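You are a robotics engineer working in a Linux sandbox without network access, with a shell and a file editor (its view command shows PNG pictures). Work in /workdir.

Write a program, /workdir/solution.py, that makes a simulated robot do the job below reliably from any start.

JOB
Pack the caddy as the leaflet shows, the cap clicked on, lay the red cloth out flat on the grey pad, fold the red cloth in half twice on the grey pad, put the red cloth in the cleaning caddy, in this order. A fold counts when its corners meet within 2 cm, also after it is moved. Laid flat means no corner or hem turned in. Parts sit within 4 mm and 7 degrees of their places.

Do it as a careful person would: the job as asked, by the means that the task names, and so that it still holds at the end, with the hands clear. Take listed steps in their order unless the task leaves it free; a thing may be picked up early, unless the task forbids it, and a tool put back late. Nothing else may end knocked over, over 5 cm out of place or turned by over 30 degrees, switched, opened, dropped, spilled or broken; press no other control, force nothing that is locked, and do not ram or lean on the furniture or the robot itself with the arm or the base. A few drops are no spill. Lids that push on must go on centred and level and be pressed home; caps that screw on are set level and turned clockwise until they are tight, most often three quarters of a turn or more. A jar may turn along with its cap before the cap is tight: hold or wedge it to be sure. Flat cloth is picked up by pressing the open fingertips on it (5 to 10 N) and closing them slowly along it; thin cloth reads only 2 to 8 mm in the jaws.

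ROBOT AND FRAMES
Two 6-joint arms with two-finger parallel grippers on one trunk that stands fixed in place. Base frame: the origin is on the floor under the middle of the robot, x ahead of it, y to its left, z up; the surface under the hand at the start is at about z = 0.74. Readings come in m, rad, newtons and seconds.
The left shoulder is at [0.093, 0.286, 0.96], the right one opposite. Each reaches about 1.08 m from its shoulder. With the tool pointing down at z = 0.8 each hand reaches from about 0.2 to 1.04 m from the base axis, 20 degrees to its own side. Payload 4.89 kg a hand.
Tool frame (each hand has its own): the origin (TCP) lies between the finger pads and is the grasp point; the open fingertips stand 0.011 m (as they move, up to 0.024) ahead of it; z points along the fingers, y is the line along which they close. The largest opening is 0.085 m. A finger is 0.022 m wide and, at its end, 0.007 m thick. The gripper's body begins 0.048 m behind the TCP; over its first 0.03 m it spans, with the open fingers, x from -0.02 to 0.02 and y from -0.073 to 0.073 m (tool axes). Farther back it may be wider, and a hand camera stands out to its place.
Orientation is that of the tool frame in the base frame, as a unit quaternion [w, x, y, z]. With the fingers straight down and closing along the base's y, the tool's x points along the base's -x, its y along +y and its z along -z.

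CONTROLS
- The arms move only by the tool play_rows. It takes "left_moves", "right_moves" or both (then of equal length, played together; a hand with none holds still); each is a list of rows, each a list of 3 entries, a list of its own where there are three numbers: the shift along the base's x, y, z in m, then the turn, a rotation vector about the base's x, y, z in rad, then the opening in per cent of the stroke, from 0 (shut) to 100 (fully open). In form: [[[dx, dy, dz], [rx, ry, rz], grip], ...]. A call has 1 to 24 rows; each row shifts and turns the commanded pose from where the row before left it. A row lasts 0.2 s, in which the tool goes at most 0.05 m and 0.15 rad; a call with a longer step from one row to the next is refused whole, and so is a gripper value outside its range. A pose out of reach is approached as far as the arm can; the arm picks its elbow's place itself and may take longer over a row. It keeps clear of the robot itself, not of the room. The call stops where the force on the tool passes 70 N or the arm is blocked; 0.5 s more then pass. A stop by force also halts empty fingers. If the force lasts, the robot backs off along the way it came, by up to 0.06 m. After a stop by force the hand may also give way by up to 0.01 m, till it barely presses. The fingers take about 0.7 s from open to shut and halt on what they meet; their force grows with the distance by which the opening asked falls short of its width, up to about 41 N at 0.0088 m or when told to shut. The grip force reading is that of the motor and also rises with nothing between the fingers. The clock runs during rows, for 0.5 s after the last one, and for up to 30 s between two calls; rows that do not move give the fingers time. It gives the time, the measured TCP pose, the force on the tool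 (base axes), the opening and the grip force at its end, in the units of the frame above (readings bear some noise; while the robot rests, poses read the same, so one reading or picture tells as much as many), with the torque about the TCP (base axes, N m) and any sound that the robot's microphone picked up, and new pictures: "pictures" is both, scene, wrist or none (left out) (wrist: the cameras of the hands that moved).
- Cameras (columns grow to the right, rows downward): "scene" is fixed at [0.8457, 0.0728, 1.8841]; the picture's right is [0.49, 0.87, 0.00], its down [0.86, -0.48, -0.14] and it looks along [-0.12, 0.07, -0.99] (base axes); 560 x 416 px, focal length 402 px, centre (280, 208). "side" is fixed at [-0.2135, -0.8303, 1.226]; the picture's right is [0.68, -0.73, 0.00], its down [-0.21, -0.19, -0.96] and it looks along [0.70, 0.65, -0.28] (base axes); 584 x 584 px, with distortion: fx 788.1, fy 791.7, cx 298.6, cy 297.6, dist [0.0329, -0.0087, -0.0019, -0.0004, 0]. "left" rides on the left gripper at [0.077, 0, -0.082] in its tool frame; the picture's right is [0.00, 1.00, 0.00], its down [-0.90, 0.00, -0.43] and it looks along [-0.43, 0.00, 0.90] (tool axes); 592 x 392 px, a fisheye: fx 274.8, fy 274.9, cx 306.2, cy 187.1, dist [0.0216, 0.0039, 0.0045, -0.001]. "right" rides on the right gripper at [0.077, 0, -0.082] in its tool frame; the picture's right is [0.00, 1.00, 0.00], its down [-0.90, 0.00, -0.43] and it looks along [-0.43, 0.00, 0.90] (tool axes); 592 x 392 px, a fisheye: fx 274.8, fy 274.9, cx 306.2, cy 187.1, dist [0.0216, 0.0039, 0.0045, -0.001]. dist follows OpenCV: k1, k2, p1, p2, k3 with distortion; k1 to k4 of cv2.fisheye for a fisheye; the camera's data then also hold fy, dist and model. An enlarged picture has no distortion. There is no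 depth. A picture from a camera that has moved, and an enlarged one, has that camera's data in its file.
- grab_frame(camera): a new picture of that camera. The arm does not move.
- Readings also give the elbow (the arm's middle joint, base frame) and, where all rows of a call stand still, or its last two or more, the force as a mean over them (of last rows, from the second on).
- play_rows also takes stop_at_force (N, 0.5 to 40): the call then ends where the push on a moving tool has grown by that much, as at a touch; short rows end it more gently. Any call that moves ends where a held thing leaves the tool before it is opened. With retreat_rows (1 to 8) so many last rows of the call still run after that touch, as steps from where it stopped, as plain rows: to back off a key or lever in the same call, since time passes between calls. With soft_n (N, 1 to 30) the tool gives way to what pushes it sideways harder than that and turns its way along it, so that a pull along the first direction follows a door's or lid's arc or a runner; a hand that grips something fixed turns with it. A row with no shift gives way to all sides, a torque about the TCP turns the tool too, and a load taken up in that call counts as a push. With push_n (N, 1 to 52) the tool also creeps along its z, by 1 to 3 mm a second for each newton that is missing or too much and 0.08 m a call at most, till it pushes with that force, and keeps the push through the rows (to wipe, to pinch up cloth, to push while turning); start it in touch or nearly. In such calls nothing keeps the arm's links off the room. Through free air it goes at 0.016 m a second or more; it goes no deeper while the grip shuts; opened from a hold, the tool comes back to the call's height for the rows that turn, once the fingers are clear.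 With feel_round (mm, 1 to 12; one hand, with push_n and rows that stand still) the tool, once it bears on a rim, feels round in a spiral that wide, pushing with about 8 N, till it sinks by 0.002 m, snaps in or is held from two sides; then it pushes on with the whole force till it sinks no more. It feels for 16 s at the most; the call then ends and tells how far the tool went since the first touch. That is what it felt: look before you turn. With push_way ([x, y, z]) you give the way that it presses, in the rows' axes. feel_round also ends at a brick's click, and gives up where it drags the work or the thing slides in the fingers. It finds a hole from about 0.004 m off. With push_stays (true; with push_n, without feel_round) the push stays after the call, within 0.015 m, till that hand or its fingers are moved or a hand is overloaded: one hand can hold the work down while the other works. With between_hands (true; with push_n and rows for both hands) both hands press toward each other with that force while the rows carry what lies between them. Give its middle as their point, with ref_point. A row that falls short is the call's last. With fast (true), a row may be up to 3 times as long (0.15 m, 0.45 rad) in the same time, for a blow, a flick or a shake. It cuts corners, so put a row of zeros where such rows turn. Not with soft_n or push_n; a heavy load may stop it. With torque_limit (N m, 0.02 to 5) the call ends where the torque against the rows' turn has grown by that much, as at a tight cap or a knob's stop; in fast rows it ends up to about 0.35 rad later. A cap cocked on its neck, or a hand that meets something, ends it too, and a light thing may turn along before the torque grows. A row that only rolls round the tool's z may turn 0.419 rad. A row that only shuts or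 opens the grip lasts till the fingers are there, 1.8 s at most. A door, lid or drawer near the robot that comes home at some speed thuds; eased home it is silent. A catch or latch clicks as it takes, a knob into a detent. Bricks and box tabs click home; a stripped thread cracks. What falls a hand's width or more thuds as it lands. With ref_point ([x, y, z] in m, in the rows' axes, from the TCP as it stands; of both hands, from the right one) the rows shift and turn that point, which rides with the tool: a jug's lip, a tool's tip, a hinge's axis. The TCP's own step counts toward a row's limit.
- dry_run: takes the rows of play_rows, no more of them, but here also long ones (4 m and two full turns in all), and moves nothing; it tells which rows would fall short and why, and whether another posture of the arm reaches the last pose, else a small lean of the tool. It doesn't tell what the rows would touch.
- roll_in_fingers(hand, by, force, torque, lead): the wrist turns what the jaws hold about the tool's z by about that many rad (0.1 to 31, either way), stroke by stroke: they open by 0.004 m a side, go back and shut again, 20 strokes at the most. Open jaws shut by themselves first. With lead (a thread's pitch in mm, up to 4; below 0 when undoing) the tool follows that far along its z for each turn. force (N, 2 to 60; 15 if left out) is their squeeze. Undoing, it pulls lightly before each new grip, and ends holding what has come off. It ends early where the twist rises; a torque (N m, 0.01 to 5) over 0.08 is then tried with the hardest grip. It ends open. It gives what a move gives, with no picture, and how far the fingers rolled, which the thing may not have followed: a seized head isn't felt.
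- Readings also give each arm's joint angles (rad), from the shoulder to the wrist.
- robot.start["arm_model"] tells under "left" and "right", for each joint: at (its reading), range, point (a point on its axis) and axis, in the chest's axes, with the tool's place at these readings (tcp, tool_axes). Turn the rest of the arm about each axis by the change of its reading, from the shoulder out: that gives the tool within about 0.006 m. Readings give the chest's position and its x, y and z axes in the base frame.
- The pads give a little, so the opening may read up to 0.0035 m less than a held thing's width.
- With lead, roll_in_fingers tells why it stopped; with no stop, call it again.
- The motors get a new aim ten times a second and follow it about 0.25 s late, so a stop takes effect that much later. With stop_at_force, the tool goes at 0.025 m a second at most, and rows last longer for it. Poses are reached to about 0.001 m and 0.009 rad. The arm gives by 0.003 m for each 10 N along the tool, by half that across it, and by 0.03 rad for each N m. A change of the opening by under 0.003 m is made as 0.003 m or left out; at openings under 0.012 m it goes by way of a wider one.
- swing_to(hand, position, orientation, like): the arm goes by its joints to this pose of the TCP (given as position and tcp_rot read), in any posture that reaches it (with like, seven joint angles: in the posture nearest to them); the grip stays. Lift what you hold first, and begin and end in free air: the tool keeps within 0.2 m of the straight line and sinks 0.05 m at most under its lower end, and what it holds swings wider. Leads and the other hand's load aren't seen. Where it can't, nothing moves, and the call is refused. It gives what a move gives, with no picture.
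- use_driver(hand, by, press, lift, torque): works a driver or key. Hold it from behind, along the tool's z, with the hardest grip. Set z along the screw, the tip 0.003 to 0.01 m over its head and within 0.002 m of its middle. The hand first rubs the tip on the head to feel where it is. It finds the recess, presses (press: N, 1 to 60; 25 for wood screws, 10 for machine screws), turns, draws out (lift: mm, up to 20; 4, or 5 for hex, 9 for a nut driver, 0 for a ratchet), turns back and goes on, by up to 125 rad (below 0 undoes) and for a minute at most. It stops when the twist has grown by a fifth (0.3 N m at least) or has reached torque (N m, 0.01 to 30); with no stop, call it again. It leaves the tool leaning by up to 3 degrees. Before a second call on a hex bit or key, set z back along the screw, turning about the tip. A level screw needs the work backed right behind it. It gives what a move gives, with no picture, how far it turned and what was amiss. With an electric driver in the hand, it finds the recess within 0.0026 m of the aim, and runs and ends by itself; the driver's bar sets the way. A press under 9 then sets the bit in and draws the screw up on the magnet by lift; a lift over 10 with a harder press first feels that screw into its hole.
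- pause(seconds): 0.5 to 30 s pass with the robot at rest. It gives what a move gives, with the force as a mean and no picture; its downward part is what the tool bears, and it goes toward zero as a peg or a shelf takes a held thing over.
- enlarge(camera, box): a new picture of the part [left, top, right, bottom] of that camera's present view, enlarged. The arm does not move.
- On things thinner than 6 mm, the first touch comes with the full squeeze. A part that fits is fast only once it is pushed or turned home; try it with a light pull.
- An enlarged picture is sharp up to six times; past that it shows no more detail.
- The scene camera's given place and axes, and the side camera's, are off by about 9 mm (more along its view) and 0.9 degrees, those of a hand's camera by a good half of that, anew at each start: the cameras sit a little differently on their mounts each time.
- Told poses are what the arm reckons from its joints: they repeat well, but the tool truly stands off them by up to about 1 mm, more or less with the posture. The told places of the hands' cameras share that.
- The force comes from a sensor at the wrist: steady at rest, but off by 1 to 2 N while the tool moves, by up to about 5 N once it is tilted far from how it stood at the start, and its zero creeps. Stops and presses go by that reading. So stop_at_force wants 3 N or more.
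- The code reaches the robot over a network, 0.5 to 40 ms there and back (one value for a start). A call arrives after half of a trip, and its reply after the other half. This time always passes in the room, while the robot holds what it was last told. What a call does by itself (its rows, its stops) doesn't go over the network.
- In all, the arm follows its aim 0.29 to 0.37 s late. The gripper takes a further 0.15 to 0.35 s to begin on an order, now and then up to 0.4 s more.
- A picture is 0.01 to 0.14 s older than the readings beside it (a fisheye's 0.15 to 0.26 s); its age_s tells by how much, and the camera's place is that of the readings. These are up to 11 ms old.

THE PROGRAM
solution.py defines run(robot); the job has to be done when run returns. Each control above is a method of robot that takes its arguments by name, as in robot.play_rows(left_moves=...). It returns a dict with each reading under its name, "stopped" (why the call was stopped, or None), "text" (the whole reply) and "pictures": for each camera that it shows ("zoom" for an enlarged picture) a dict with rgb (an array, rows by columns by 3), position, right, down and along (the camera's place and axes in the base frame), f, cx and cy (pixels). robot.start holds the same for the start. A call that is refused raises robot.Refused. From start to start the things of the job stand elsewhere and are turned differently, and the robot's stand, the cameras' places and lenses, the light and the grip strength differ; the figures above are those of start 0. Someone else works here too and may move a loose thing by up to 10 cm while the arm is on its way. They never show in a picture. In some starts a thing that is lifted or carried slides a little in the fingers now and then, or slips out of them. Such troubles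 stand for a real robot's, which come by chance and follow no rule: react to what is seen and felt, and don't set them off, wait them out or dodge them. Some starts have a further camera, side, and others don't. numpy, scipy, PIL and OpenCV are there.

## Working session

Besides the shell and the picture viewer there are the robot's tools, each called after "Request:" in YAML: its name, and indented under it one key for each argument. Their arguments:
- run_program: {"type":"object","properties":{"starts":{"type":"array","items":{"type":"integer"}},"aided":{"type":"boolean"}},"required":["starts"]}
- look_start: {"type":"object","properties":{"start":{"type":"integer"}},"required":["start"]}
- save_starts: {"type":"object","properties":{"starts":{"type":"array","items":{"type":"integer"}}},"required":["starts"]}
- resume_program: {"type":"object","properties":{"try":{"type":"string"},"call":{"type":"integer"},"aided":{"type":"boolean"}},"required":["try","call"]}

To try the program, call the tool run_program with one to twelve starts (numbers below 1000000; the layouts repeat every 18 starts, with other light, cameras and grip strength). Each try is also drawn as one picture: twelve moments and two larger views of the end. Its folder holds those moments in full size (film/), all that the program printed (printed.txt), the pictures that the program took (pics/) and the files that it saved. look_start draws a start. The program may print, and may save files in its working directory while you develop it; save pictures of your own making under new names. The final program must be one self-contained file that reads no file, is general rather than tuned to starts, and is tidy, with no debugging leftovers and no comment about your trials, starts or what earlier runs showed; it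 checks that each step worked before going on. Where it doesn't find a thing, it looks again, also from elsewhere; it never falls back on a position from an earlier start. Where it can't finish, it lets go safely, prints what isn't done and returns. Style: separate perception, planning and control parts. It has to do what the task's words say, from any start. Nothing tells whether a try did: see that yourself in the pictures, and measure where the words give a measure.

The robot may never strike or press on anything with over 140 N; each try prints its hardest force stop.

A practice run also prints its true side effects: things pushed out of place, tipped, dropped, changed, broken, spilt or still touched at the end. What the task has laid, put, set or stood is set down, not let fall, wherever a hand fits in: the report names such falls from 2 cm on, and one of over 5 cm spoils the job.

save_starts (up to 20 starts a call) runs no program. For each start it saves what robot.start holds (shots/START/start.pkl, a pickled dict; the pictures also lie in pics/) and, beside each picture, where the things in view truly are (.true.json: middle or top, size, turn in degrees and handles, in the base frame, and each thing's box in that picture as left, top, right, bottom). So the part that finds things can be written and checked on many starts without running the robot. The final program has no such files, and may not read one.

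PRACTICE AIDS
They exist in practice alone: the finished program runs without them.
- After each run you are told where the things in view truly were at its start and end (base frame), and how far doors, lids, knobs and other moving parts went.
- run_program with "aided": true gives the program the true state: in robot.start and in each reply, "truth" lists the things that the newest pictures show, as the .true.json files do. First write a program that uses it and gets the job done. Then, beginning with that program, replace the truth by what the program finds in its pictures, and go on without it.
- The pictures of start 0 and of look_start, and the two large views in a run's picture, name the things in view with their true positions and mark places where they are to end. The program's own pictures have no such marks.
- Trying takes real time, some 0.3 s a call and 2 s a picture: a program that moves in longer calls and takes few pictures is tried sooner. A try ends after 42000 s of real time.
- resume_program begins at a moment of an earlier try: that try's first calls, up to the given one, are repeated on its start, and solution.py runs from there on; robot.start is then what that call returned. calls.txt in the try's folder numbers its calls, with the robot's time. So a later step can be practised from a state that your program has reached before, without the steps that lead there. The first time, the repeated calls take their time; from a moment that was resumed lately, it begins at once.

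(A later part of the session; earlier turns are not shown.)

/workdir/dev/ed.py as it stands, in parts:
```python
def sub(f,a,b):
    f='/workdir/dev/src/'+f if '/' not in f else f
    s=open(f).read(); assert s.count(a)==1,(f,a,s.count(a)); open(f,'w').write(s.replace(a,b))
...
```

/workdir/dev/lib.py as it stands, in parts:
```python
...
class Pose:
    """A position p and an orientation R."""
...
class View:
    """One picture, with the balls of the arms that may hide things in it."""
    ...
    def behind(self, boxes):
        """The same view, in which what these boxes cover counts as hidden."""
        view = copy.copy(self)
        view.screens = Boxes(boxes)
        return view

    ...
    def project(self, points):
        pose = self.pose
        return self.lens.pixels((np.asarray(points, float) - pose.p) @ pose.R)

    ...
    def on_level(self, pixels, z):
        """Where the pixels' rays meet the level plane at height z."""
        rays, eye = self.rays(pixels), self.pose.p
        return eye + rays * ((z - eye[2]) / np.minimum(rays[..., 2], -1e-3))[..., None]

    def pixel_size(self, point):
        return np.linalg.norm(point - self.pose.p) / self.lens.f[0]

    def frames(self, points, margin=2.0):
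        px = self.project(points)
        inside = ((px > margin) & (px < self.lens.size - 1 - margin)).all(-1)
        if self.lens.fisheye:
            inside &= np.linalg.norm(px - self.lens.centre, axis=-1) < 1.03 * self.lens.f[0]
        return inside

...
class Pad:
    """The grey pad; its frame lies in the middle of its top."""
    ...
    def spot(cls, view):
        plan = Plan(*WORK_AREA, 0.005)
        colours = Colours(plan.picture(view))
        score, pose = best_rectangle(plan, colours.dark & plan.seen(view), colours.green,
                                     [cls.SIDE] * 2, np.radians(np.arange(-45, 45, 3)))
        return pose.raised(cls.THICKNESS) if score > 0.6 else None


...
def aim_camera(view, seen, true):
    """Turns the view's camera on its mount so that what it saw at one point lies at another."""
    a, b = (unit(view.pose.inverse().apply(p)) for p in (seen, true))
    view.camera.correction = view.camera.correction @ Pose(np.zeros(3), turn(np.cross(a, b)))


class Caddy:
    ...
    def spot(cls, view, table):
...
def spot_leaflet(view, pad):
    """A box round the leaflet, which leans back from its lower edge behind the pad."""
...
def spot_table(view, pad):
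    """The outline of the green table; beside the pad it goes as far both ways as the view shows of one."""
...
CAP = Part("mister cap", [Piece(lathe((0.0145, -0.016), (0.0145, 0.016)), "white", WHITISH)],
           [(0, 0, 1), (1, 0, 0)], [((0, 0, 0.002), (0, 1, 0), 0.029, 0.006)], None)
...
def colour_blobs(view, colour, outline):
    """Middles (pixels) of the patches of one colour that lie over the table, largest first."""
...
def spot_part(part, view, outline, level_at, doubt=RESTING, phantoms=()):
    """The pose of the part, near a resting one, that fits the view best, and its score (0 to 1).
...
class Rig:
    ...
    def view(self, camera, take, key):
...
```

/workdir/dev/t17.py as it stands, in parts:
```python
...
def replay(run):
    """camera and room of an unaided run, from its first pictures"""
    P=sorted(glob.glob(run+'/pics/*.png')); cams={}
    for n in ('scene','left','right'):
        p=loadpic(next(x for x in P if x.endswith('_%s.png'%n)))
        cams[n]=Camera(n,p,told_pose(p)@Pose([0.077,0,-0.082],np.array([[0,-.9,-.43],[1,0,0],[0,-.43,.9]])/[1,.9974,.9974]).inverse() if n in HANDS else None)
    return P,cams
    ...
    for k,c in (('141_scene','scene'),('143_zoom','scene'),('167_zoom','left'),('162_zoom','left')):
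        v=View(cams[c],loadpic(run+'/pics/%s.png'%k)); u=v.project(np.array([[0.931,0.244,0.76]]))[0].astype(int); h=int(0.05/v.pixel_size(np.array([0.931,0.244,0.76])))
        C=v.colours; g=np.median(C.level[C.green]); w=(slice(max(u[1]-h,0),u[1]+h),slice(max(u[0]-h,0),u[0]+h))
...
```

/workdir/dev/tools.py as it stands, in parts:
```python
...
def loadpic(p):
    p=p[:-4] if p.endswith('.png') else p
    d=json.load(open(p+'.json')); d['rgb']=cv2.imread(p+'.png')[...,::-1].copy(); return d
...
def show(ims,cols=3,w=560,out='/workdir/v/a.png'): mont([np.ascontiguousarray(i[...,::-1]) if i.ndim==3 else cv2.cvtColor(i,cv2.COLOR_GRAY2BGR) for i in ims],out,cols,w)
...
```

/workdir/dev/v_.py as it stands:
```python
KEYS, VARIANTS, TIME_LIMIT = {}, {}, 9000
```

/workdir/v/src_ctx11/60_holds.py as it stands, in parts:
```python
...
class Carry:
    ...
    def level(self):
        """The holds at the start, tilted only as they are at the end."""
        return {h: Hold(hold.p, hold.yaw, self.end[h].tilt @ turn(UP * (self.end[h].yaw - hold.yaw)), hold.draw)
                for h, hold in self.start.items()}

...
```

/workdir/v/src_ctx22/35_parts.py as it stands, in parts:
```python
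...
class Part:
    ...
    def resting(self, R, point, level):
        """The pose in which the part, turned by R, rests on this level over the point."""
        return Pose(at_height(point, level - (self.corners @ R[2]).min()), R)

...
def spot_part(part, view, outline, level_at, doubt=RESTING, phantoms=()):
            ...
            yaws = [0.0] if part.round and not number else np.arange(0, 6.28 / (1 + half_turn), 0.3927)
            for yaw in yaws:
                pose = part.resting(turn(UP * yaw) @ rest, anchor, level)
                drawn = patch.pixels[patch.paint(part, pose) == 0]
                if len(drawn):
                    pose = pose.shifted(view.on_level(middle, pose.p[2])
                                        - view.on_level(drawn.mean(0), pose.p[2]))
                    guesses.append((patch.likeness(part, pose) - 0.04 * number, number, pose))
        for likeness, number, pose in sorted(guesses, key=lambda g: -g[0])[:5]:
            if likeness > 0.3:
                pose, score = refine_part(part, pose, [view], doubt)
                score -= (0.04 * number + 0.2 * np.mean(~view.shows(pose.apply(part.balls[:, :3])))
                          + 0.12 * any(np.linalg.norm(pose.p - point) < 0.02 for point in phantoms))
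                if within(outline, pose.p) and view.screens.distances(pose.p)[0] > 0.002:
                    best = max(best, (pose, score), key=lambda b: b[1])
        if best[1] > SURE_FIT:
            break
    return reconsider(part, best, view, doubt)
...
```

```bash
cd /workdir/runs/054_start111; ls pics | grep png | tr '\n' ' '; cd /workdir/dev; cat src/20_camera.py
```

```text
143_left.png 144_right.png 145_scene.png 148_scene.png 151_left.png 154_left.png 158_left.png 161_left.png 164_left.png 169_right.png 172_right.png 176_right.png 179_right.png 182_right.png 190_zoom.png 198_scene.png 199_scene.png 200_zoom.png 201_zoom.png 202_zoom.png 203_zoom.png 204_scene.png 205_zoom.png 206_zoom.png 207_zoom.png 210_zoom.png 214_zoom.png 217_zoom.png 233_zoom.png 236_zoom.png 243_zoom.png 254_zoom.png 255_zoom.png 258_zoom.png 267_zoom.png 268_zoom.png # ======================================================================================
# Perception: cameras and colours
# ======================================================================================

TABLE_COLOUR = np.array([0.775, 1.0, 0.865], np.float32)


def colour_gains(rgb):
    """Channel gains that take a camera's colour cast out, judged by the green table."""
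    pixels = cv2.blur(rgb, (5, 5)).reshape(-1, 3).astype(float) + 1
    green = pixels[(pixels[:, 1] > 1.13 * pixels[:, 0]) & (pixels[:, 1] > 1.04 * pixels[:, 2])
                   & (pixels[:, 1] > 25)]
    if len(green) < 500:
        return np.ones(3, np.float32)
    return (TABLE_COLOUR / np.median(green / green[:, 1:2], axis=0)).astype(np.float32)


class Lens:
    """Maps between pixels and rays in the camera's own axes."""

    def __init__(self, picture):
        self.f = np.array([picture["f"], picture.get("fy", picture["f"])], float)
        self.centre = np.array([picture["cx"], picture["cy"]], float) - 0.5
        self.fisheye = picture.get("model") == "fisheye"
        self.dist = np.asarray(picture.get("dist", np.zeros(5)), float)
        self.size = np.array(picture["rgb"].shape[1::-1])

    def pixels(self, local):
        x, y, z = local[..., 0], local[..., 1], local[..., 2]
        k = self.dist
        if self.fisheye:
            r = np.maximum(np.hypot(x, y), 1e-9)
            a = np.arctan2(r, z)
            s = a * a
            scale = a * (1 + s * (k[0] + s * (k[1] + s * (k[2] + s * k[3])))) / r
            u, v = x * scale, y * scale
        else:
            z = np.maximum(z, 1e-4)
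            u, v = x / z, y / z
            if k.any():
                s = np.minimum(u * u + v * v, 1.0)
                radial = 1 + s * (k[0] + s * (k[1] + s * k[4]))
                u, v = (u * radial + 2 * k[2] * u * v + k[3] * (s + 2 * u * u),
                        v * radial + 2 * k[3] * u * v + k[2] * (s + 2 * v * v))
        return np.stack([u, v], -1) * self.f + self.centre

    def rays(self, pixels):
        pixels = np.asarray(pixels, float)
        flat = np.ascontiguousarray(pixels.reshape(-1, 1, 2))
        K = np.array([[self.f[0], 0, self.centre[0]], [0, self.f[1], self.centre[1]], [0, 0, 1]])
        undistort = cv2.fisheye.undistortPoints if self.fisheye else cv2.undistortPoints
        rays = np.column_stack([undistort(flat, K, self.dist)[:, 0], np.ones(len(flat))])
        rays /= np.linalg.norm(rays, axis=1, keepdims=True)
        return rays.reshape(pixels.shape[:-1] + (3,))


def told_pose(picture):
    axes = np.column_stack([picture["right"], picture["down"], picture["along"]])
    return Pose(picture["position"], Rotation.from_matrix(axes).as_matrix())


class Camera:
    """What is known of one camera: its lens, its colour cast and how it sits on its mount."""

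    def __init__(self, name, picture, tool=None):
        self.name = name
        self.lens = Lens(picture)
        self.gains = colour_gains(picture["rgb"])
        self.mount = told_pose(picture) if tool is None else tool.inverse() @ told_pose(picture)
        self.correction = Pose(np.zeros(3))


class View:
    """One picture, with the balls of the arms that may hide things in it."""

    def __init__(self, camera, picture, blockers=None):
        self.camera = camera
        self.lens = Lens(picture)
        self.told = told_pose(picture)
        self.rgb = picture["rgb"].astype(np.float32) * camera.gains
        self.blockers = np.zeros((0, 4)) if blockers is None else blockers
        self.screens = Boxes([])
        self.colours = Colours(cv2.GaussianBlur(self.rgb, (0, 0), 1.0))

    def behind(self, boxes):
        """The same view, in which what these boxes cover counts as hidden."""
        view = copy.copy(self)
        view.screens = Boxes(boxes)
        return view

    def seen_from(self, frame):
        """The same view, with its camera and the arms given in this frame."""
        view, inverse = self.behind([]), frame.inverse()
        view.told = inverse @ self.told
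        view.blockers = np.column_stack([inverse.apply(self.blockers[:, :3]), self.blockers[:, 3]])
        return view

    @property
    def pose(self):
        return self.told @ self.camera.correction

    def project(self, points):
        pose = self.pose
        return self.lens.pixels((np.asarray(points, float) - pose.p) @ pose.R)

    def rays(self, pixels):
        return self.lens.rays(pixels) @ self.pose.R.T

    def on_level(self, pixels, z):
        """Where the pixels' rays meet the level plane at height z."""
        rays, eye = self.rays(pixels), self.pose.p
        return eye + rays * ((z - eye[2]) / np.minimum(rays[..., 2], -1e-3))[..., None]

    def pixel_size(self, point):
        return np.linalg.norm(point - self.pose.p) / self.lens.f[0]

    def frames(self, points, margin=2.0):
        px = self.project(points)
        inside = ((px > margin) & (px < self.lens.size - 1 - margin)).all(-1)
        if self.lens.fisheye:
            inside &= np.linalg.norm(px - self.lens.centre, axis=-1) < 1.03 * self.lens.f[0]
        return inside

    def shows(self, points, margin=2.0):
        """Which of the points lie in the picture and are not hidden."""
        points = np.asarray(points, float)
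        eye = self.pose.p
        reach = np.linalg.norm(points - eye, axis=1)
        balls = self.blockers[:, :3] - eye
        along = (points - eye) / reach[:, None] @ balls.T
        hit = (((balls ** 2).sum(1) - along ** 2 < self.blockers[:, 3] ** 2)
               & (along > 0) & (along < reach[:, None]))
        return self.frames(points, margin) & ~hit.any(1) & ~self.screens.hide(eye, points)

    def sample(self, pixels, image=None):
        """The picture's values at a two-dimensional array of pixels."""
        pixels = np.asarray(pixels, np.float32)
        return cv2.remap(self.rgb if image is None else image, pixels[..., 0], pixels[..., 1],
                         cv2.INTER_LINEAR)


class Colours:
    """Masks of the colours that occur, by hue alone where that tells them apart."""

    def __init__(self, rgb):
        logs = np.log(rgb + 2.0)
        red, blue = logs[..., 0] - logs[..., 1], logs[..., 2] - logs[..., 1]
        self.level = rgb.mean(-1)
        self.redness = red
        self.green = (red < -0.15) & (red > -0.5) & (blue < -0.05) & (blue > -0.3)
        self.blue = (blue > 0.12) & (red < -0.35)
        self.yellow = (blue < -0.85) & (red > 0.0)
        self.wood = (red > 0.06) & (red < 0.5) & (blue < -0.22) & (blue > -0.85)
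        self.red = (red > 0.6) & (blue > -0.3)
        self.pink = (red > 0.17) & (blue > -0.2)
        self.rosy = (red > 0.1) & (blue > -0.2)
        self.grey = (np.abs(red + 0.01) < 0.13) & (blue > -0.11) & (blue < 0.25)
        ground = np.median(self.level[self.green]) if self.green.sum() > 50 else self.level.mean()
        # The shady inside of a white rim counts as white too.
        self.white = self.grey & ndimage.binary_fill_holes(self.grey & (self.level > 1.05 * ground))
        self.dark = self.grey & ~self.white


class Plan:
    """A square grid on a level plane, onto which pictures are laid as seen from above."""

    def __init__(self, centre, size, step):
        counts = np.round(np.broadcast_to(size, 2) / step).astype(int)
        self.step, self.z = step, centre[2]
        self.origin = np.array(centre[:2]) - (counts - 1) * step / 2
        self.cells = np.stack(np.meshgrid(np.arange(counts[0]), np.arange(counts[1])), -1)
        self.points = self.point(self.cells)

    def point(self, cells):
        flat = self.origin + np.asarray(cells, float) * self.step
        return np.concatenate([flat, np.full(flat.shape[:-1] + (1,), self.z)], -1)

    def cell(self, points):
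        return (np.asarray(points)[..., :2] - self.origin) / self.step

    def picture(self, view):
        blur = 0.4 * self.step / view.pixel_size(self.points.mean((0, 1)))
        image = cv2.GaussianBlur(view.rgb, (0, 0), blur) if blur > 0.4 else view.rgb
        return view.sample(view.project(self.points), image)

    def seen(self, view):
        """Mask of the cells that the view shows."""
        coarse = self.points[::6, ::6]
        shown = view.shows(coarse.reshape(-1, 3)).reshape(coarse.shape[:2])
        return np.repeat(np.repeat(shown, 6, 0), 6, 1)[:self.points.shape[0], :self.points.shape[1]]
```

```bash
cd /workdir/dev; cat src/55_room.py; cat > t19.py <<'EOF'
from tools import *
from t17 import replay
run='/workdir/runs/054_start111'; P,cams=replay(run); pad=Pose([0.78,-0.035,0.744])
sc=View(cams['scene'],loadpic(run+'/pics/199_scene.png')); aim_camera(sc,Pad.spot(sc).p,pad.p); sc=View(cams['scene'],loadpic(run+'/pics/199_scene.png')); outline=spot_table(sc,pad)
ims=[]
for k,c in (('201_zoom','scene'),('202_zoom','scene'),('203_zoom','scene'),('206_zoom','scene'),('207_zoom','scene'),('199_scene','scene'),('204_scene','scene')):
    v=View(cams[c],loadpic(run+'/pics/%s.png'%k)); u=v.project(np.array([[0.931,0.244,0.76]]))[0].astype(int); h=int(0.05/v.pixel_size(np.array([0.931,0.244,0.76])))
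    if not v.frames(np.array([0.931,0.244,0.76])): continue
    C=v.colours; w=(slice(max(u[1]-h,0),u[1]+h),slice(max(u[0]-h,0),u[0]+h))
    v=v.behind([spot_leaflet(sc,pad)]); q,s=spot_part(CAP,v,outline,lambda p:0.74); print(k,len(colour_blobs(v,"white",outline)),q and (q.p,q.R[2]),s,np.median(C.level[C.green]))
    for im in (np.clip(v.rgb*1.6,0,255).astype(np.uint8),C.grey.astype(np.uint8)*255,C.white.astype(np.uint8)*255): ims.append(cv2.resize(im[w],(220,220),interpolation=cv2.INTER_NEAREST))
show(ims,6,220)
EOF
python3 t19.py; cat tools.py | head -30
```

```text
SLIDE = 0.03


class Room:
    """What stands where, as far as it is known."""

    SEATS = {part: Pose(socket + UP * (middle - Caddy.SOCKET_DEPTH), turn(UP * math.pi / 2))
             for part, socket, middle in ((BOTTLE, Caddy.ROUND_SOCKET, 0.063),
                                          (CAP, Caddy.ROUND_SOCKET, 0.116),
                                          (ERASER, Caddy.WIDE_SOCKET, 0.0425),
                                          (BRUSH, Caddy.SMALL_SOCKET, 0.0675))}

    def __init__(self):
        self.pad = self.caddy = self.leaflet = self.heap = self.outline = None
        self.brink = 0.5  # how far before the pad's middle the table ends
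        self.loose = {}
        self.packed = set()

    @property
    def table(self):
        return self.pad.p[2] - Pad.THICKNESS

    def slab(self, top):
        """A box for the table, from its near edge on and up to this height over the pad."""
        return Box(self.pad @ Pose([1.0 - self.brink, 0.0, top - 0.4]), (2.0, 4.0, 0.8))

    def seat(self, part):
        return self.caddy @ self.SEATS[part]

    def level_at(self, points):
        """Height of the table, the pad or the caddy under the points."""
        level = np.where((np.abs(self.pad.inverse().apply(points)[..., :2]) < Pad.SIDE / 2).all(-1),
                         self.pad.p[2], self.table)
        if self.caddy is None:
            return level
        on_block = self.caddy.inverse().apply(points)[..., 0] > Caddy.SIZE[0] / 2 - Caddy.BLOCK
        return np.where(self.in_caddy(points), self.table + np.where(on_block, Caddy.HEIGHT, Caddy.FLOOR), level)

    def in_caddy(self, points, margin=0.0):
        return (np.abs(self.caddy.inverse().apply(points)[..., :2]) < np.array(Caddy.SIZE) / 2 + margin).all(-1)

    def part_boxes(self, without=None):
        poses = {**self.loose, **{part: self.seat(part) for part in self.packed}}
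        return [box for part, pose in poses.items() if part is not without
                for box in part.boxes(pose)]

    def boxes(self, without=None, cloth=True):
        """All that stands up from the table."""
        return (self.part_boxes(without) + ([] if self.caddy is None else Caddy.boxes(self.caddy))
                + [box for box in (self.leaflet, self.heap if cloth else None) if box is not None])


def glide(arm, a, b):
    """Close poses from a to b, along which the wrist stays inside its range."""
    tilt = np.cross(a.R[:, 2], b.R[:, 2])
    tilt = unit(tilt) * math.atan2(np.linalg.norm(tilt), a.R[:, 2] @ b.R[:, 2])
    first, last = arm.roll(a), arm.roll(b)

    def between(count):
        return [arm.rolled(a.p + t * (b.p - a.p), turn(t * tilt) @ a.R[:, 2], first + t * (last - first))
                for t in np.arange(count + 1) / count]

    rough = between(8)
    swing = max(np.linalg.norm(turn_between(p.R, q.R)) for p, q in zip(rough, rough[1:])) * 8
    return between(max(1, math.ceil(np.linalg.norm(b.p - a.p) / 0.038), math.ceil(swing / 0.125)))[1:]


def plan_route(arm, start, goal, gap, room, other_arm, load=None):
    """A path from start to goal that keeps clear and low; load is (part, its pose in the tool)."""
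    boxes = Boxes(room.boxes(without=load and load[0]) + [room.slab(0.0)])

    def clearance(pose):
        balls = arm.balls(pose, gap)
        if load:
            balls = np.vstack([balls, load[0].balls_at((pose @ load[1]).raised(-SLIDE / 2))])
        return min(boxes.gap(balls), ball_gap(balls, other_arm) - 0.01)

    def lifted(pose, height):
        return arm.drawn_in(Pose(at_height(pose.p, height), pose.R))

    def least_height(pose, margin):
        return next((z for z in np.arange(pose.p[2], 1.3, 0.015)
                     if clearance(lifted(pose, z)) > margin), np.inf)

    def route(track, margin):
        """The track, raised over what is in its way."""
        needs = [min(margin, at_start + 0.25 * np.linalg.norm(q.p - start.p),
                     at_goal + 0.25 * np.linalg.norm(q.p - goal.p)) for q in track]
        heights = np.array([least_height(q, need) for q, need in zip(track, needs)])
        if not np.isfinite(heights).all():
            return None
        bumps = np.where(heights > [q.p[2] for q in track], heights, 0.0)
        apart = np.abs(np.subtract.outer(*[np.arange(len(track))] * 2))
        heights = np.maximum(heights, (bumps - 0.025 * np.maximum(apart - 1, 0)).max(1))
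        path = [start] + [lifted(q, z) for q, z in zip(track, heights)] + [goal]
        needs = [at_start] + needs + [at_goal]
        for a, b, need in zip(path, path[1:], np.minimum(needs[:-1], needs[1:])):
            if not arm.reaches(b, 0.003) or clearance(a.toward(b, 0.5)) < min(need, 0.012) - 0.002:
                return None
        return [b for a, b in zip(path, path[1:])
                if np.linalg.norm(b.p - a.p) + np.abs(b.R - a.R).max() > 1e-4] or [goal]

    at_start, at_goal = clearance(start) - 0.002, clearance(goal) - 0.002
    direct = [start] + glide(arm, start, goal)
    hubs = [arm.drawn_in(direct[len(direct) // 2], inward) for inward in (0.12, 0.25, -0.16)]
    tracks = [direct] + [[start] + glide(arm, start, hub) + glide(arm, hub, goal) for hub in hubs]
    for margin in (0.028, 0.012):
        routes = []
        for track in tracks:
            routes += filter(None, [route(track, margin)])
            if routes and not load:
                break
        if routes:
            return min(routes, key=lambda r: sum(q.p[2] - room.table for q in r))
    raise Trouble("no free way for the hand")


def plan_look(arm, mount, target, distance, room, yaws=(0.0, 0.6, -0.6, 1.2, -1.2), leans=None):
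    """A pose from which the hand's camera looks at the target from this far; None if there is none."""
    boxes = Boxes(room.boxes())
    for lean in np.arange(-0.2, 0.9, 0.1) if leans is None else leans:
        for yaw in yaws:
            R = tool_axes(arm.outward(target) + yaw, lean)
            pose = Pose(target - R @ (distance * mount.R[:, 2] + mount.p), R)
            if arm.reaches(pose, 0.02) and boxes.gap(arm.balls(pose, STROKE)) > 0.035:
                return pose
    return None
201_zoom 2 (array([0.9446, 0.2554, 0.756 ]), array([0., 0., 1.])) 0.5360423280423281 83.92231
202_zoom 1 (array([0.9332, 0.2437, 0.756 ]), array([0., 0., 1.])) 0.881437125748503 87.11136
206_zoom 2 (array([0.9332, 0.2436, 0.756 ]), array([0., 0., 1.])) 0.8613756613756614 84.06337
207_zoom 1 (array([0.9446, 0.2555, 0.756 ]), array([0., 0., 1.])) 0.6375842696629214 87.00417
199_scene 11 (array([ 0.9186, -0.2943,  0.756 ]), array([0., 0., 1.])) 0.4846801346801347 86.65218
204_scene 9 (array([0.7483, 0.237 , 0.7545]), array([1., 0., 0.])) 0.5326495726495726 86.72086
import sys,pickle,json,glob; sys.path.insert(0,'/workdir/dev')
from lib import *
from mont import mont
np.set_printoptions(precision=4, suppress=True, linewidth=150)
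def loadpic(p):
    p=p[:-4] if p.endswith('.png') else p
    d=json.load(open(p+'.json')); d['rgb']=cv2.imread(p+'.png')[...,::-1].copy(); return d
def pic(r): return next(iter(r['pictures'].values()))
def DD(s): return pickle.load(open(f'/workdir/runs/008_start{s}/D.pkl','rb'))
def truth(reading, name, key='centre'):
    for t in reading.get('truth', []):
        if t['name'] == name and key in t: return t
def show(ims,cols=3,w=560,out='/workdir/v/a.png'): mont([np.ascontiguousarray(i[...,::-1]) if i.ndim==3 else cv2.cvtColor(i,cv2.COLOR_GRAY2BGR) for i in ims],out,cols,w)
class FakeRig:
    def __init__(s,start):
        s.arms={h:ArmModel(start['arm_model'][h],np.array(start['chest position'])) for h in HANDS}
        s.cams={n:Camera(n,p,s.pose(start,n) if n in HANDS else None) for n,p in start['pictures'].items()}
    def pose(s,r,h):
        w,x,y,z=r[h+'_tcp_rot']; return Pose(r[h+'_position'],Rotation.from_quat([x,y,z,w]).as_matrix())
    def view(s,cam,r,gap=0.085):
        p=pic(r) if 'pictures' in r else r
        if cam in HANDS:
            tool=told_pose(p)@s.cams[cam].mount.inverse(); b=hand_balls(gap); b=b[b[:,0]<0.05]
            return View(s.cams[cam],p,np.column_stack([tool.apply(b[:,:3]),b[:,3]+0.002]))
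        return View(s.cams[cam],p)
def draw(view,pose,edges,im=None,col=(255,0,255),k=1):
    im=np.clip(view.rgb*1.3,0,255).astype(np.uint8) if im is None else im
    if im.shape[1]==view.rgb.shape[1] and k>1: im=cv2.resize(im,None,fx=k,fy=k,interpolation=cv2.INTER_CUBIC)
    P=pose.apply(edges.points); P=P[view.shows(P)]
    for u in view.project(P): cv2.circle(im,tuple((((u+0.5)*k-0.5)*16).astype(int)),14,col,-1,cv2.LINE_AA,4)
```

View /workdir/v/a.png

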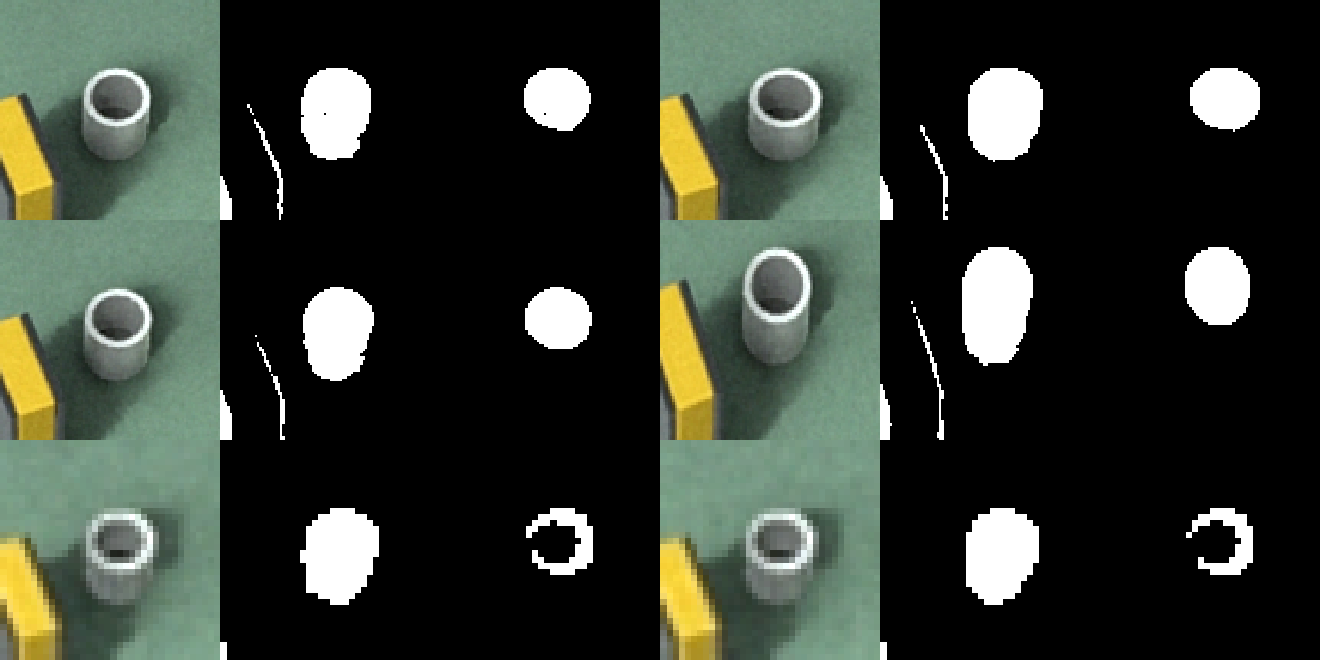

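```bash
cd /workdir/dev; python3 - <<'EOF'
from ed import *
sub('35_parts.py',"""        for likeness, number, pose in sorted(guesses, key=lambda g: -g[0])[:5]:
""","""        if part is CAP:  # Of a standing cap only the upper end may be lit.
            pose = part.resting(np.eye(3), view.on_level(middle, level + part.size[2]), level)
            guesses.append((patch.likeness(part, pose), 0, pose))
        for likeness, number, pose in sorted(guesses, key=lambda g: -g[0])[:5]:
""")
EOF
python3 build.py dbg.py v_.py; python3 t19.py; cd ../runs; for r in 043_start37 048_start57 049_start82 049_start85 049_start78 047_start42 048_start61; do echo == $r; grep -E "held dusting|in hand|pivot|lowered|seated dusting|TROUBLE" $r/log.txt | sed -n '/held dusting/,$p' | cut -c1-160 | head -16; done
```

```text
3459 lines
201_zoom 2 (array([0.9333, 0.2437, 0.756 ]), array([0., 0., 1.])) 0.8683322375630068 83.92231
202_zoom 1 (array([0.9332, 0.2437, 0.756 ]), array([0., 0., 1.])) 0.8837944664031621 87.11136
206_zoom 2 (array([0.9332, 0.2436, 0.756 ]), array([0., 0., 1.])) 0.8613756613756614 84.06337
207_zoom 1 (array([0.9331, 0.2437, 0.756 ]), array([0., 0., 1.])) 0.8543185332449745 87.00417
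199_scene 11 (array([ 0.9174, -0.2915,  0.756 ]), array([0., 0., 1.])) 0.6055458599961218 86.65218
204_scene 9 (array([ 0.9173, -0.2916,  0.756 ]), array([0., 0., 1.])) 0.6059362498386889 86.72086
== 043_start37
  held dusting brush err [3.6 1.5 0.5] tilt 89.6/90
  in hand dusting brush 0.77 [ 4.2  0.3 -1.9] [ 0.5 -1.5 -0.6] err [2.2 3.4 4.7] tilt 88.9/90
  in hand dusting brush 0.83 [ 1.1 -0.5  0.9] [ 0.3 -6.2 -0.4] err [ 0.4 -0.2 -1.6] tilt 6.3/1
  pivot: tip moved [ 9.4 -0.6  1.2]
  lowered True 33.3
  in hand dusting brush 0.92 [ 2.1  1.3 -1.7] [-0.1  2.4  0.2] err [ 1.7  0.  -1.1] tilt 2.7/6
  pivot: tip moved [-2.8  2.1  1.6]
  lowered True 34.2
TROUBLE the dusting brush does not go into its place
  held dusting brush err [0.9 0.9 0.5] tilt 89.6/90
  in hand dusting brush 0.78 [ 3.5 -0.4 -0.6] [ 0.3 -6.1 -0.3] err [-1.3  1.7  3.2] tilt 83.6/90
  in hand dusting brush 0.89 [-0.4 -0.3  2. ] [ 0.4 -2.9 -0.4] err [ 2.3  0.2 -0.6] tilt 2.8/1
  pivot: tip moved [ 0.9 -0.1  1.3]
  lowered False 26.4
  seated dusting brush [np.float64(0.55), np.float64(0.24), np.float64(0.27)] [-1.581   0.1137  0.7555] 0.018 err [-0.1  0.5  1.2] tilt 1.0/0
TROUBLE afresh the fingers did not catch both layers
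== 048_start57
  held dusting brush err [ 1.1  1.3 -0.5] tilt 90.0/90
  in hand dusting brush 0.74 [ 4.5  1.4 -3. ] [ 0.5 -1.1 -0.5] err [1.4 2.8 4.7] tilt 88.9/90
  in hand dusting brush 0.9 [ 1.2 -0.5 -0. ] [ 0.2 -5.9 -0.3] err [-0.6  0.2 -2.5] tilt 5.9/1
  pivot: tip moved [ 9.8 -1.4  1.3]
  lowered True 33.2
  in hand dusting brush 0.88 [ 2.7  2.1 -3.9] [ 0.2  5.6 -0.1] err [ 1.4  0.6 -1.5] tilt 5.9/9
  pivot: tip moved [-7.2  1.3  2.1]
  lowered True 33.8
TROUBLE the dusting brush does not go into its place
  held dusting brush err [ 0.7  1.7 -0.5] tilt 90.0/90
  in hand dusting brush 0.73 [ 4.3  0.9 -1.8] [ 0.1 -6.3 -0.1] err [-0.6  3.   3.7] tilt 83.6/90
  in hand dusting brush 0.9 [ 1.6 -0.2  0.3] [ 0.1 -5.8 -0.1] err [-0.3  0.  -2.1] tilt 5.7/1
  pivot: tip moved [ 2.8 -1.2  0.7]
  lowered False 24.8
  seated dusting brush [np.float64(0.57), np.float64(0.3), np.float64(0.28)] [-1.5838  0.3477  1.6776] 0.034 err [-0.9  0.6  1.3] tilt 1.9/0
== 049_start82
  held dusting brush err [ 1.1  0.5 -0.6] tilt 89.9/90
  in hand dusting brush 0.77 [ 4.3  0.6 -2. ] [ 0.4 -1.6 -0.4] err [1.7 2.5 3.7] tilt 88.6/90
  in hand dusting brush 0.89 [ 1.8 -0.6  0.9] [ 0.3 -6.1 -0.3] err [-0.9 -1.2 -3.2] tilt 6.0/1
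  pivot: tip moved [ 9.  -1.1  0.6]
  lowered True 32.8
  in hand dusting brush 0.96 [ 0.   2.  -4.8] [-0.4  4.3  0.6] err [ 1.  -0.9 -3. ] tilt 4.3/8
  pivot: tip moved [-5.8  2.8  5.3]
  lowered True 34.2
TROUBLE the dusting brush does not go into its place
  held dusting brush err [-0.3 -0.3 -0.6] tilt 89.9/90
  in hand dusting brush 0.84 [ 2.9  0.7 -0.4] [ 0.2 -5.1 -0.2] err [-0.7  1.7  1.5] tilt 84.8/90
  in hand dusting brush 0.9 [ 2.2 -0.2  1.2] [ 0.1 -5.9 -0.2] err [-0.4 -0.9 -3.5] tilt 6.1/0
  pivot: tip moved [ 2.6 -0.8 -0.5]
  lowered True 33.1
  in hand dusting brush 0.94 [-0.2  0.4 -2.6] [ 0.5  1.4 -0.5] err [ 1.5 -0.3 -2.6] tilt 1.6/5
  pivot: tip moved [-7.1 -0.7  3.9]
== 049_start85
  held dusting brush err [-0.8  3.8  0.4] tilt 90.0/90
  in hand dusting brush 0.86 [ 2.6 -0.4 -2.9] [-0.2 -1.7  0.2] err [-1.2  3.8  4.3] tilt 88.3/90
  in hand dusting brush 0.95 [-3.4  0.7  0.1] [-0.1 -6.3  0.2] err [ 0.3 -0.2 -1.3] tilt 6.0/3
  pivot: tip moved [11.6  1.   3.1]
  lowered True 32.1
TROUBLE stopped in row 7 (right hand): the held thing left the tool; the commanded pose is now the measured one
  held dusting brush err [-1.7 -1.   0.4] tilt 89.9/90
  in hand dusting brush 0.88 [ 0.   1.2 -1.9] [-0.1  2.9  0.6] err [-0.9 -0.1  2.3] tilt 87.0/90
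TROUBLE stopped in row 4 (right hand): the held thing left the tool; the commanded pose is now the measured one
  held dusting brush err [-1.7 -0.5  0.4] tilt 90.0/90
  in hand dusting brush 0.86 [-0.5  1.  -1.9] [-0.2  2.9  0.8] err [-0.9 -0.2  2.1] tilt 87.1/90
  held dusting brush err [ 0.4 -1.7  0.4] tilt 89.9/90
  in hand dusting brush 0.87 [3.3 1.3 0.5] [ 0.2 -6.2 -0.1] err [ 0.7 -4.9  2.2] tilt 83.9/90
  in hand dusting brush 0.96 [0.8 0.1 0.7] [ 0.2 -3.4 -0.2] err [ 0.4 -0.3 -2.1] tilt 3.2/1
  pivot: tip moved [-1.3 -1.3  1.9]
  lowered False 26.0
== 049_start78
  held dusting brush err [2.4 2.3 0.2] tilt 89.9/90
  in hand dusting brush 0.79 [3.4 0.6 0.6] [ 0.2 -6.9 -0.2] err [0.9 4.4 2. ] tilt 83.2/90
  in hand dusting brush 0.87 [ 0.7  0.5 -0.5] [ 0.3 -0.5 -0.3] err [-0.2  0.  -1.9] tilt 0.4/0
  pivot: tip moved [-6.2 -0.2  3. ]
  lowered True 34.6
  in hand dusting brush 0.94 [2.  0.9 1.3] [ 0.1 -8.5 -0.1] err [ 2.7  0.6 -1.4] tilt 8.6/5
  pivot: tip moved [3.5 0.4 0.7]
  lowered False 25.9
  seated dusting brush [np.float64(0.52), np.float64(0.27), np.float64(0.29)] [-1.5055 -0.1138  1.0813] 0.027 err [-1.5  0.2  1. ] tilt 1.5/0
== 047_start42
  held dusting brush err [ 0.4  3.1 -0.1] tilt 89.8/90
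  in hand dusting brush 0.83 [ 2.  -0.  -0.7] [ 0.2 -4.9 -0.2] err [0.4 3.2 1.8] tilt 84.9/90
  in hand dusting brush 0.89 [ 1.2  0.2 -2. ] [ 0.  -0.5  0. ] err [-1.8  0.3 -1.4] tilt 0.4/0
  pivot: tip moved [-5.5  0.6  1.5]
  lowered True 32.6
  in hand dusting brush 0.96 [ 0.5  0.1 -0.2] [ 0.1 -6.5 -0.1] err [ 0.5 -0.2 -1.4] tilt 6.6/3
  pivot: tip moved [3.3 0.3 0.9]
  lowered False 26.2
  seated dusting brush [np.float64(0.53), np.float64(0.26), np.float64(0.26)] [-1.6015  0.0062  0.7677] 0.019 err [-3.4  1.   0.4] tilt 1.0/0
TROUBLE afresh the cloth does not lie inside the tray
== 048_start61
  held dusting brush err [-1.5  1.4 -0.5] tilt 89.6/90
  in hand dusting brush 0.83 [ 2.6 -0.5 -0.4] [-0.1 -5.9  0.1] err [-1.3  3.   1.5] tilt 84.5/90
  in hand dusting brush 0.9 [ 2.6 -0.3 -0.5] [-0. -6.  0.] err [-2.8 -0.5 -2.8] tilt 5.9/0
  pivot: tip moved [0.1 0.1 0.1]
  lowered True 32.4
  in hand dusting brush 0.96 [ 1.1 -0.  -1.9] [-0.3  1.1  0.4] err [-0.6 -0.  -2.4] tilt 1.0/5
  pivot: tip moved [-8.2  0.9  2.4]
  lowered False 25.2
  seated dusting brush [np.float64(0.54), np.float64(0.28), np.float64(0.29)] [-1.8816 -0.3927  1.4054] 0.028 err [-3.8 -0.2  0.8] tilt 1.6/0
```

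```bash
cd /workdir/dev; cat t_inhand2.py; cat src/25_edges.py; cd ../runs; for r in 048_start54 049_start76 050_start90 050_start95 050_start98 043_start38; do echo == $r; grep -E "held dusting|in hand|pivot|lowered|seated dusting|TROUBLE" $r/log.txt | sed -n '/held dusting/,$p' | cut -c1-160 | head -12; done; ls 049_start82/pics | head -8; ls 049_start82 | grep -v -E "^(sheet|tip)"; cat 049_start82/pics/$(ls 049_start82/pics | grep zoom.json | head -20 | tail -1)
```

```text
from t_inhand import *
res={}
for f in sorted(glob.glob('/workdir/runs/0*/held*.pkl')):
    if 'start8' in f and int(f[-7:-4])>110: continue
    d,part,view,tool,held=load(f)
    t=d['truth']
    if not t or (len(sys.argv)>1 and sys.argv[1] not in part.name): continue
    true=tool.inverse().apply(t['centre'])
    t0=time.time()
    est,score=locate_held(part,view,tool,held,[-tool.R[2]])
    e0=(held.p-true)*1000; e=(est.p-true)*1000
    res.setdefault(part.name,[]).append((np.linalg.norm(e0),np.linalg.norm(e),score))
    if np.linalg.norm(e)>2.5 or np.linalg.norm(e0)>7: print(f[14:],part.name,'prior',e0.round(1),'est',e.round(1),round(score,2),t.get('tilt'),'%.1fs'%(time.time()-t0))
for k,v in res.items(): print(k,len(v),np.median(v,0).round(2),np.percentile(v,90,axis=0).round(2))
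# ======================================================================================
# Perception: fitting models to the edges in pictures
# ======================================================================================

EDGE_DOUBT = 0.001
NOT_GREEN = (0.45, -1.0, 0.55)
BRIGHT = (0.4, 0.35, 0.25)
DARK = (-0.4, -0.35, -0.25)
WOODEN = (1.0, -0.6, -0.4)
BLUISH = (-0.5, -0.5, 1.0)
YELLOWISH = (0.7, 0.3, -1.0)
REDDISH = (1.0, -0.8, -0.2)
WHITISH = (0.7, -0.2, 0.5)


class Edges:
    """Points on a model's edges, the way out across each, and the tint that falls off there."""

    def __init__(self, points=(), along=(), outward=(), tint=BRIGHT):
        self.points = np.reshape(points, (-1, 3))
        self.along, self.outward, self.tint = (
            np.broadcast_to(np.reshape(a, (-1, 3)), self.points.shape) if len(self.points)
            else self.points for a in (along, outward, tint))

    def __add__(self, other):
        return Edges(*(np.vstack([getattr(self, k), getattr(other, k)])
                       for k in ("points", "along", "outward", "tint")))

    def only(self, keep):
        return Edges(self.points[keep], self.along[keep], self.outward[keep], self.tint[keep])

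    @staticmethod
    def line(a, b, outward, tint, spacing=0.004, trim=0.002):
        a, b = np.array(a, float), np.array(b, float)
        way = unit(b - a)
        count = max(2, int(np.linalg.norm(b - a) / spacing))
        return Edges(np.linspace(a + trim * way, b - trim * way, count), way, outward, tint)

    @staticmethod
    def ring(centre, radius, tint, count=36, inward=False):
        angles = np.arange(count) * 2 * math.pi / count
        radial = np.column_stack([np.cos(angles), np.sin(angles), np.zeros(count)])
        return Edges(centre + radius * radial, np.cross(UP, radial),
                     -radial if inward else radial, tint)

    @staticmethod
    def frame(centre, size, tint, spacing=0.004, inward=False):
        """The four sides of a level rectangle."""
        edges = Edges()
        for outward in np.array([[1.0, 0, 0], [0, 1.0, 0], [-1.0, 0, 0], [0, -1.0, 0]]):
            half = np.append(size, 0.0) / 2
            middle, side = centre + outward * half, np.cross(UP, outward) * half
            edges += Edges.line(middle - side, middle + side, -outward if inward else outward,
                                tint, spacing)
        return edges


class Matches:
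    """Where a model's edge points were found in one view."""

    def __init__(self, view, pose, edges, reach):
        self.view = view
        pixel = view.pixel_size(pose.p)
        span = int(np.clip(reach / pixel, 3, 60))
        edges = edges.only(view.shows(pose.apply(edges.points), 4))
        self.tried = len(edges.points)
        self.points, self.found, self.normals = np.zeros((0, 3)), np.zeros((0, 2)), np.zeros((0, 2))
        self.pixel = pixel
        if not self.tried:
            return
        px = view.project(pose.apply(edges.points))
        along = view.project(pose.apply(edges.points + 1e-4 * edges.along)) - px
        out = view.project(pose.apply(edges.points + 1e-4 * edges.outward)) - px
        along /= np.linalg.norm(along, axis=1, keepdims=True) + 1e-12
        normals = np.column_stack([along[:, 1], -along[:, 0]])
        normals *= np.sign((normals * out).sum(1))[:, None]
        steps = np.arange(-span - 3, span + 4)
        line = px[:, None] + steps[None, :, None] * normals[:, None]
        profile = sum(view.sample(line + s * along[:, None]) for s in (-2, -1, 0, 1, 2)) / 5
        tint = (profile * edges.tint[:, None]).sum(-1)
        fall = -ndimage.gaussian_filter1d(tint, 1.2, axis=1, order=1)
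        favour = 1 - 0.4 * (steps / (span + 3)) ** 2
        best = np.argmax((fall * favour)[:, 3:-3], axis=1) + 3
        rows = np.arange(len(best))
        before, peak, after = (fall[rows, best + k] for k in (-1, 0, 1))
        level = profile.mean(-1)[rows, best] + 8
        good = (peak >= before) & (peak >= after) & (peak > 0.012 * level)
        offset = steps[best] + 0.5 * (before - after) / np.minimum(before - 2 * peak + after, -1e-6)
        self.points = edges.points[good]
        self.found = (px + offset[:, None] * normals)[good]
        self.normals = normals[good]

    def misses(self, pose, eye=None):
        """How far (m) each point of the model at this pose lies from its edge in the picture."""
        eye = eye or self.view.pose
        px = self.view.lens.pixels((pose.apply(self.points) - eye.p) @ eye.R)
        return ((px - self.found) * self.normals).sum(1) * self.pixel


def solve(misses, doubt, start, scale):
    """Gauss-Newton steps on the misses (m), which count less beyond scale; x is 0 within doubt."""
    x = np.array(start, float)
    for _ in range(4):
        r = misses(x)
        J = np.column_stack([(misses(x + 1e-5 * e) - r) / 1e-5 for e in np.eye(len(x))])
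        step = np.zeros(len(x))
        for _ in range(5):
            weight = 1 / (1 + ((r + J @ step) / scale) ** 2) ** 2 / EDGE_DOUBT ** 2
            step = np.linalg.solve(J.T @ (J * weight[:, None]) + np.diag(doubt ** -2.0),
                                   -J.T @ (weight * r) - x / doubt ** 2)
        x += step
        if np.abs(step).max() < 5e-5:
            break
    return x


def fit_pose(model, pose, views, doubt, reaches):
    """Moves the model onto its edges, within doubt (m and rad, along and about the base's axes).

    Returns the pose and the share of the edge points in view that then fit."""
    doubt = np.array(doubt, float)
    free = np.flatnonzero(doubt)
    embed = np.eye(6)[:, free]
    x = np.zeros(len(free))

    def placed(change):
        return pose.nudged(embed @ change)

    matches = []
    for reach in reaches:
        now = placed(x)
        matches = [Matches(v, now, model.edges(now.inverse().apply(v.pose.p)), reach) for v in views]
        if sum(len(m.points) for m in matches) < 8:
            return now, 0.0
        x = solve(lambda c: np.concatenate([m.misses(placed(c)) for m in matches]),
                  doubt[free], x, 0.5 * reach)
    fitting = sum((np.abs(m.misses(placed(x))) < 0.0004 + 0.6 * m.pixel).sum() for m in matches)
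    return placed(x), fitting / sum(m.tried for m in matches)
== 048_start54
  held dusting brush err [ 1.2  1.4 -0.1] tilt 89.8/90
  in hand dusting brush 0.73 [3.  0.8 0.1] [ 0.3 -5.  -0.2] err [0.2 2.9 1.7] tilt 84.8/90
  in hand dusting brush 0.83 [0.8 0.2 2.3] [  0.1 -10.4  -0.1] err [-2.1 -0.3 -3. ] tilt 10.5/4
  pivot: tip moved [ 9.1 -0.4  0.7]
  lowered False 26.8
  seated dusting brush [np.float64(0.53), np.float64(0.26), np.float64(0.26)] [-1.8832  0.2545  0.9232] 0.033 err [-2.2  0.3  0.9] tilt 1.8/0
TROUBLE afresh the fold is not neat: its outline is ragged
== 049_start76
  held dusting brush err [0.4 1.  0.1] tilt 89.8/90
  in hand dusting brush 0.84 [ 3.4  0.5 -1.5] [ 0.1 -7.1 -0.1] err [0.8 2.6 3.4] tilt 83.1/90
  in hand dusting brush 0.86 [-0.4  0.3  0.6] [ 0.1 -8.5 -0.1] err [-1.4  0.2 -1.7] tilt 8.3/2
  pivot: tip moved [ 5.6 -0.1  1.6]
  lowered False 25.5
  seated dusting brush [np.float64(0.56), np.float64(0.29), np.float64(0.3)] [-1.5104 -0.355   1.5828] 0.025 err [-1.8  0.2  1.8] tilt 1.4/0
TROUBLE afresh the cloth has come out of its folds
TROUBLE afresh the cloth has come out of its folds
== 050_start90
  held dusting brush err [-1.3  3.6  0.6] tilt 89.6/90
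  in hand dusting brush 0.86 [ 3.8 -0.1 -0.9] [-0.1 -5.4  0.1] err [-1.1  4.8  3.7] tilt 84.3/90
  in hand dusting brush 0.8 [-6.2  0.3  6.7] [ -0.1 -15.7   0.1] err [-5.8 -0.3 -2.9] tilt 15.6/9
  pivot: tip moved [23.7  0.2  4.4]
  lowered False 26.1
  seated dusting brush [np.float64(0.55), np.float64(0.3), np.float64(0.27)] [-1.8656 -0.2879  0.9051] 0.041 err [-4.1 -0.   0.6] tilt 2.4/0
== 050_start95
  held dusting brush err [ 1.9  2.1 -0.4] tilt 89.9/90
  in hand dusting brush 0.67 [ 2.5  1.3 -0.4] [ 0.3 -4.9 -0.2] err [2.2 3.7 1.5] tilt 85.1/90
  in hand dusting brush 0.83 [1.7 1.2 2.8] [ -0.1 -10.3   0.2] err [-1.1  1.3 -2. ] tilt 10.3/4
  pivot: tip moved [ 9.1  0.5 -1. ]
  lowered False 26.2
  seated dusting brush [np.float64(0.5), np.float64(0.26), np.float64(0.26)] [-2.0003  0.5103  0.2723] 0.021 err [-0.9  1.6  0. ] tilt 0.8/0
== 050_start98
  held dusting brush err [-1.3  2.   0.2] tilt 89.8/90
  in hand dusting brush 0.85 [ 2.9  0.9 -0.6] [ 0.1 -6.5 -0.1] err [-0.8  3.9  2.5] tilt 83.8/90
  in hand dusting brush 0.93 [-0.2  0.5  1.7] [ 0.2 -8.6 -0.3] err [-1.   0.9 -2.1] tilt 8.6/3
  pivot: tip moved [ 6.1 -0.6  1. ]
  lowered False 25.5
  seated dusting brush [np.float64(0.56), np.float64(0.29), np.float64(0.3)] [-1.4738  0.7869  1.3716] 0.031 err [-1.9  0.6  1.6] tilt 1.7/0
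== 043_start38
  held dusting brush err [ 1.   1.5 -0. ] tilt 90.0/90
  in hand dusting brush 0.78 [ 3.8  0.3 -0.8] [ 0.3 -7.3 -0.3] err [-0.1  3.9  3. ] tilt 82.7/90
  in hand dusting brush 0.91 [ 2.  -0.5  1.4] [ 0.2 -8.1 -0.3] err [-1.8 -0.7 -2.9] tilt 8.0/2
  pivot: tip moved [ 3.7 -0.7  0.1]
  lowered False 26.7
  seated dusting brush [np.float64(0.53), np.float64(0.28), np.float64(0.27)] [-1.9856  0.0994  1.2948] 0.04 err [-2.   0.2  1. ] tilt 1.6/0
TROUBLE the cloth is not to be seen
TROUBLE afresh the cloth is not to be seen
TROUBLE afresh the cloth is not to be seen
TROUBLE afresh the cloth is not to be seen
TROUBLE afresh the cloth is not to be seen
TROUBLE afresh the cloth is not to be seen
000_left.json
000_left.png
000_right.json
000_right.png
000_scene.json
000_scene.png
000_side.json
000_side.png
calls.txt
cp_begin.pkl
cp_bottle.pkl
cp_brush.pkl
cp_cap.pkl
cp_eraser.pkl
cp_flat.pkl
cp_fold1.pkl
cp_fold2.pkl
cp_stowed.pkl
film
film.png
log.txt
pics
printed.txt
solution.py
{"position": [0.801, -0.2396, 1.0466], "right": [-0.1504, 0.9886, 0.0025], "down": [0.894, 0.1348, 0.4273], "along": [0.4222, 0.0665, -0.9041], "f": 329.1, "cx": 308.8, "cy": 318.6, "age_s": 0.236}
```

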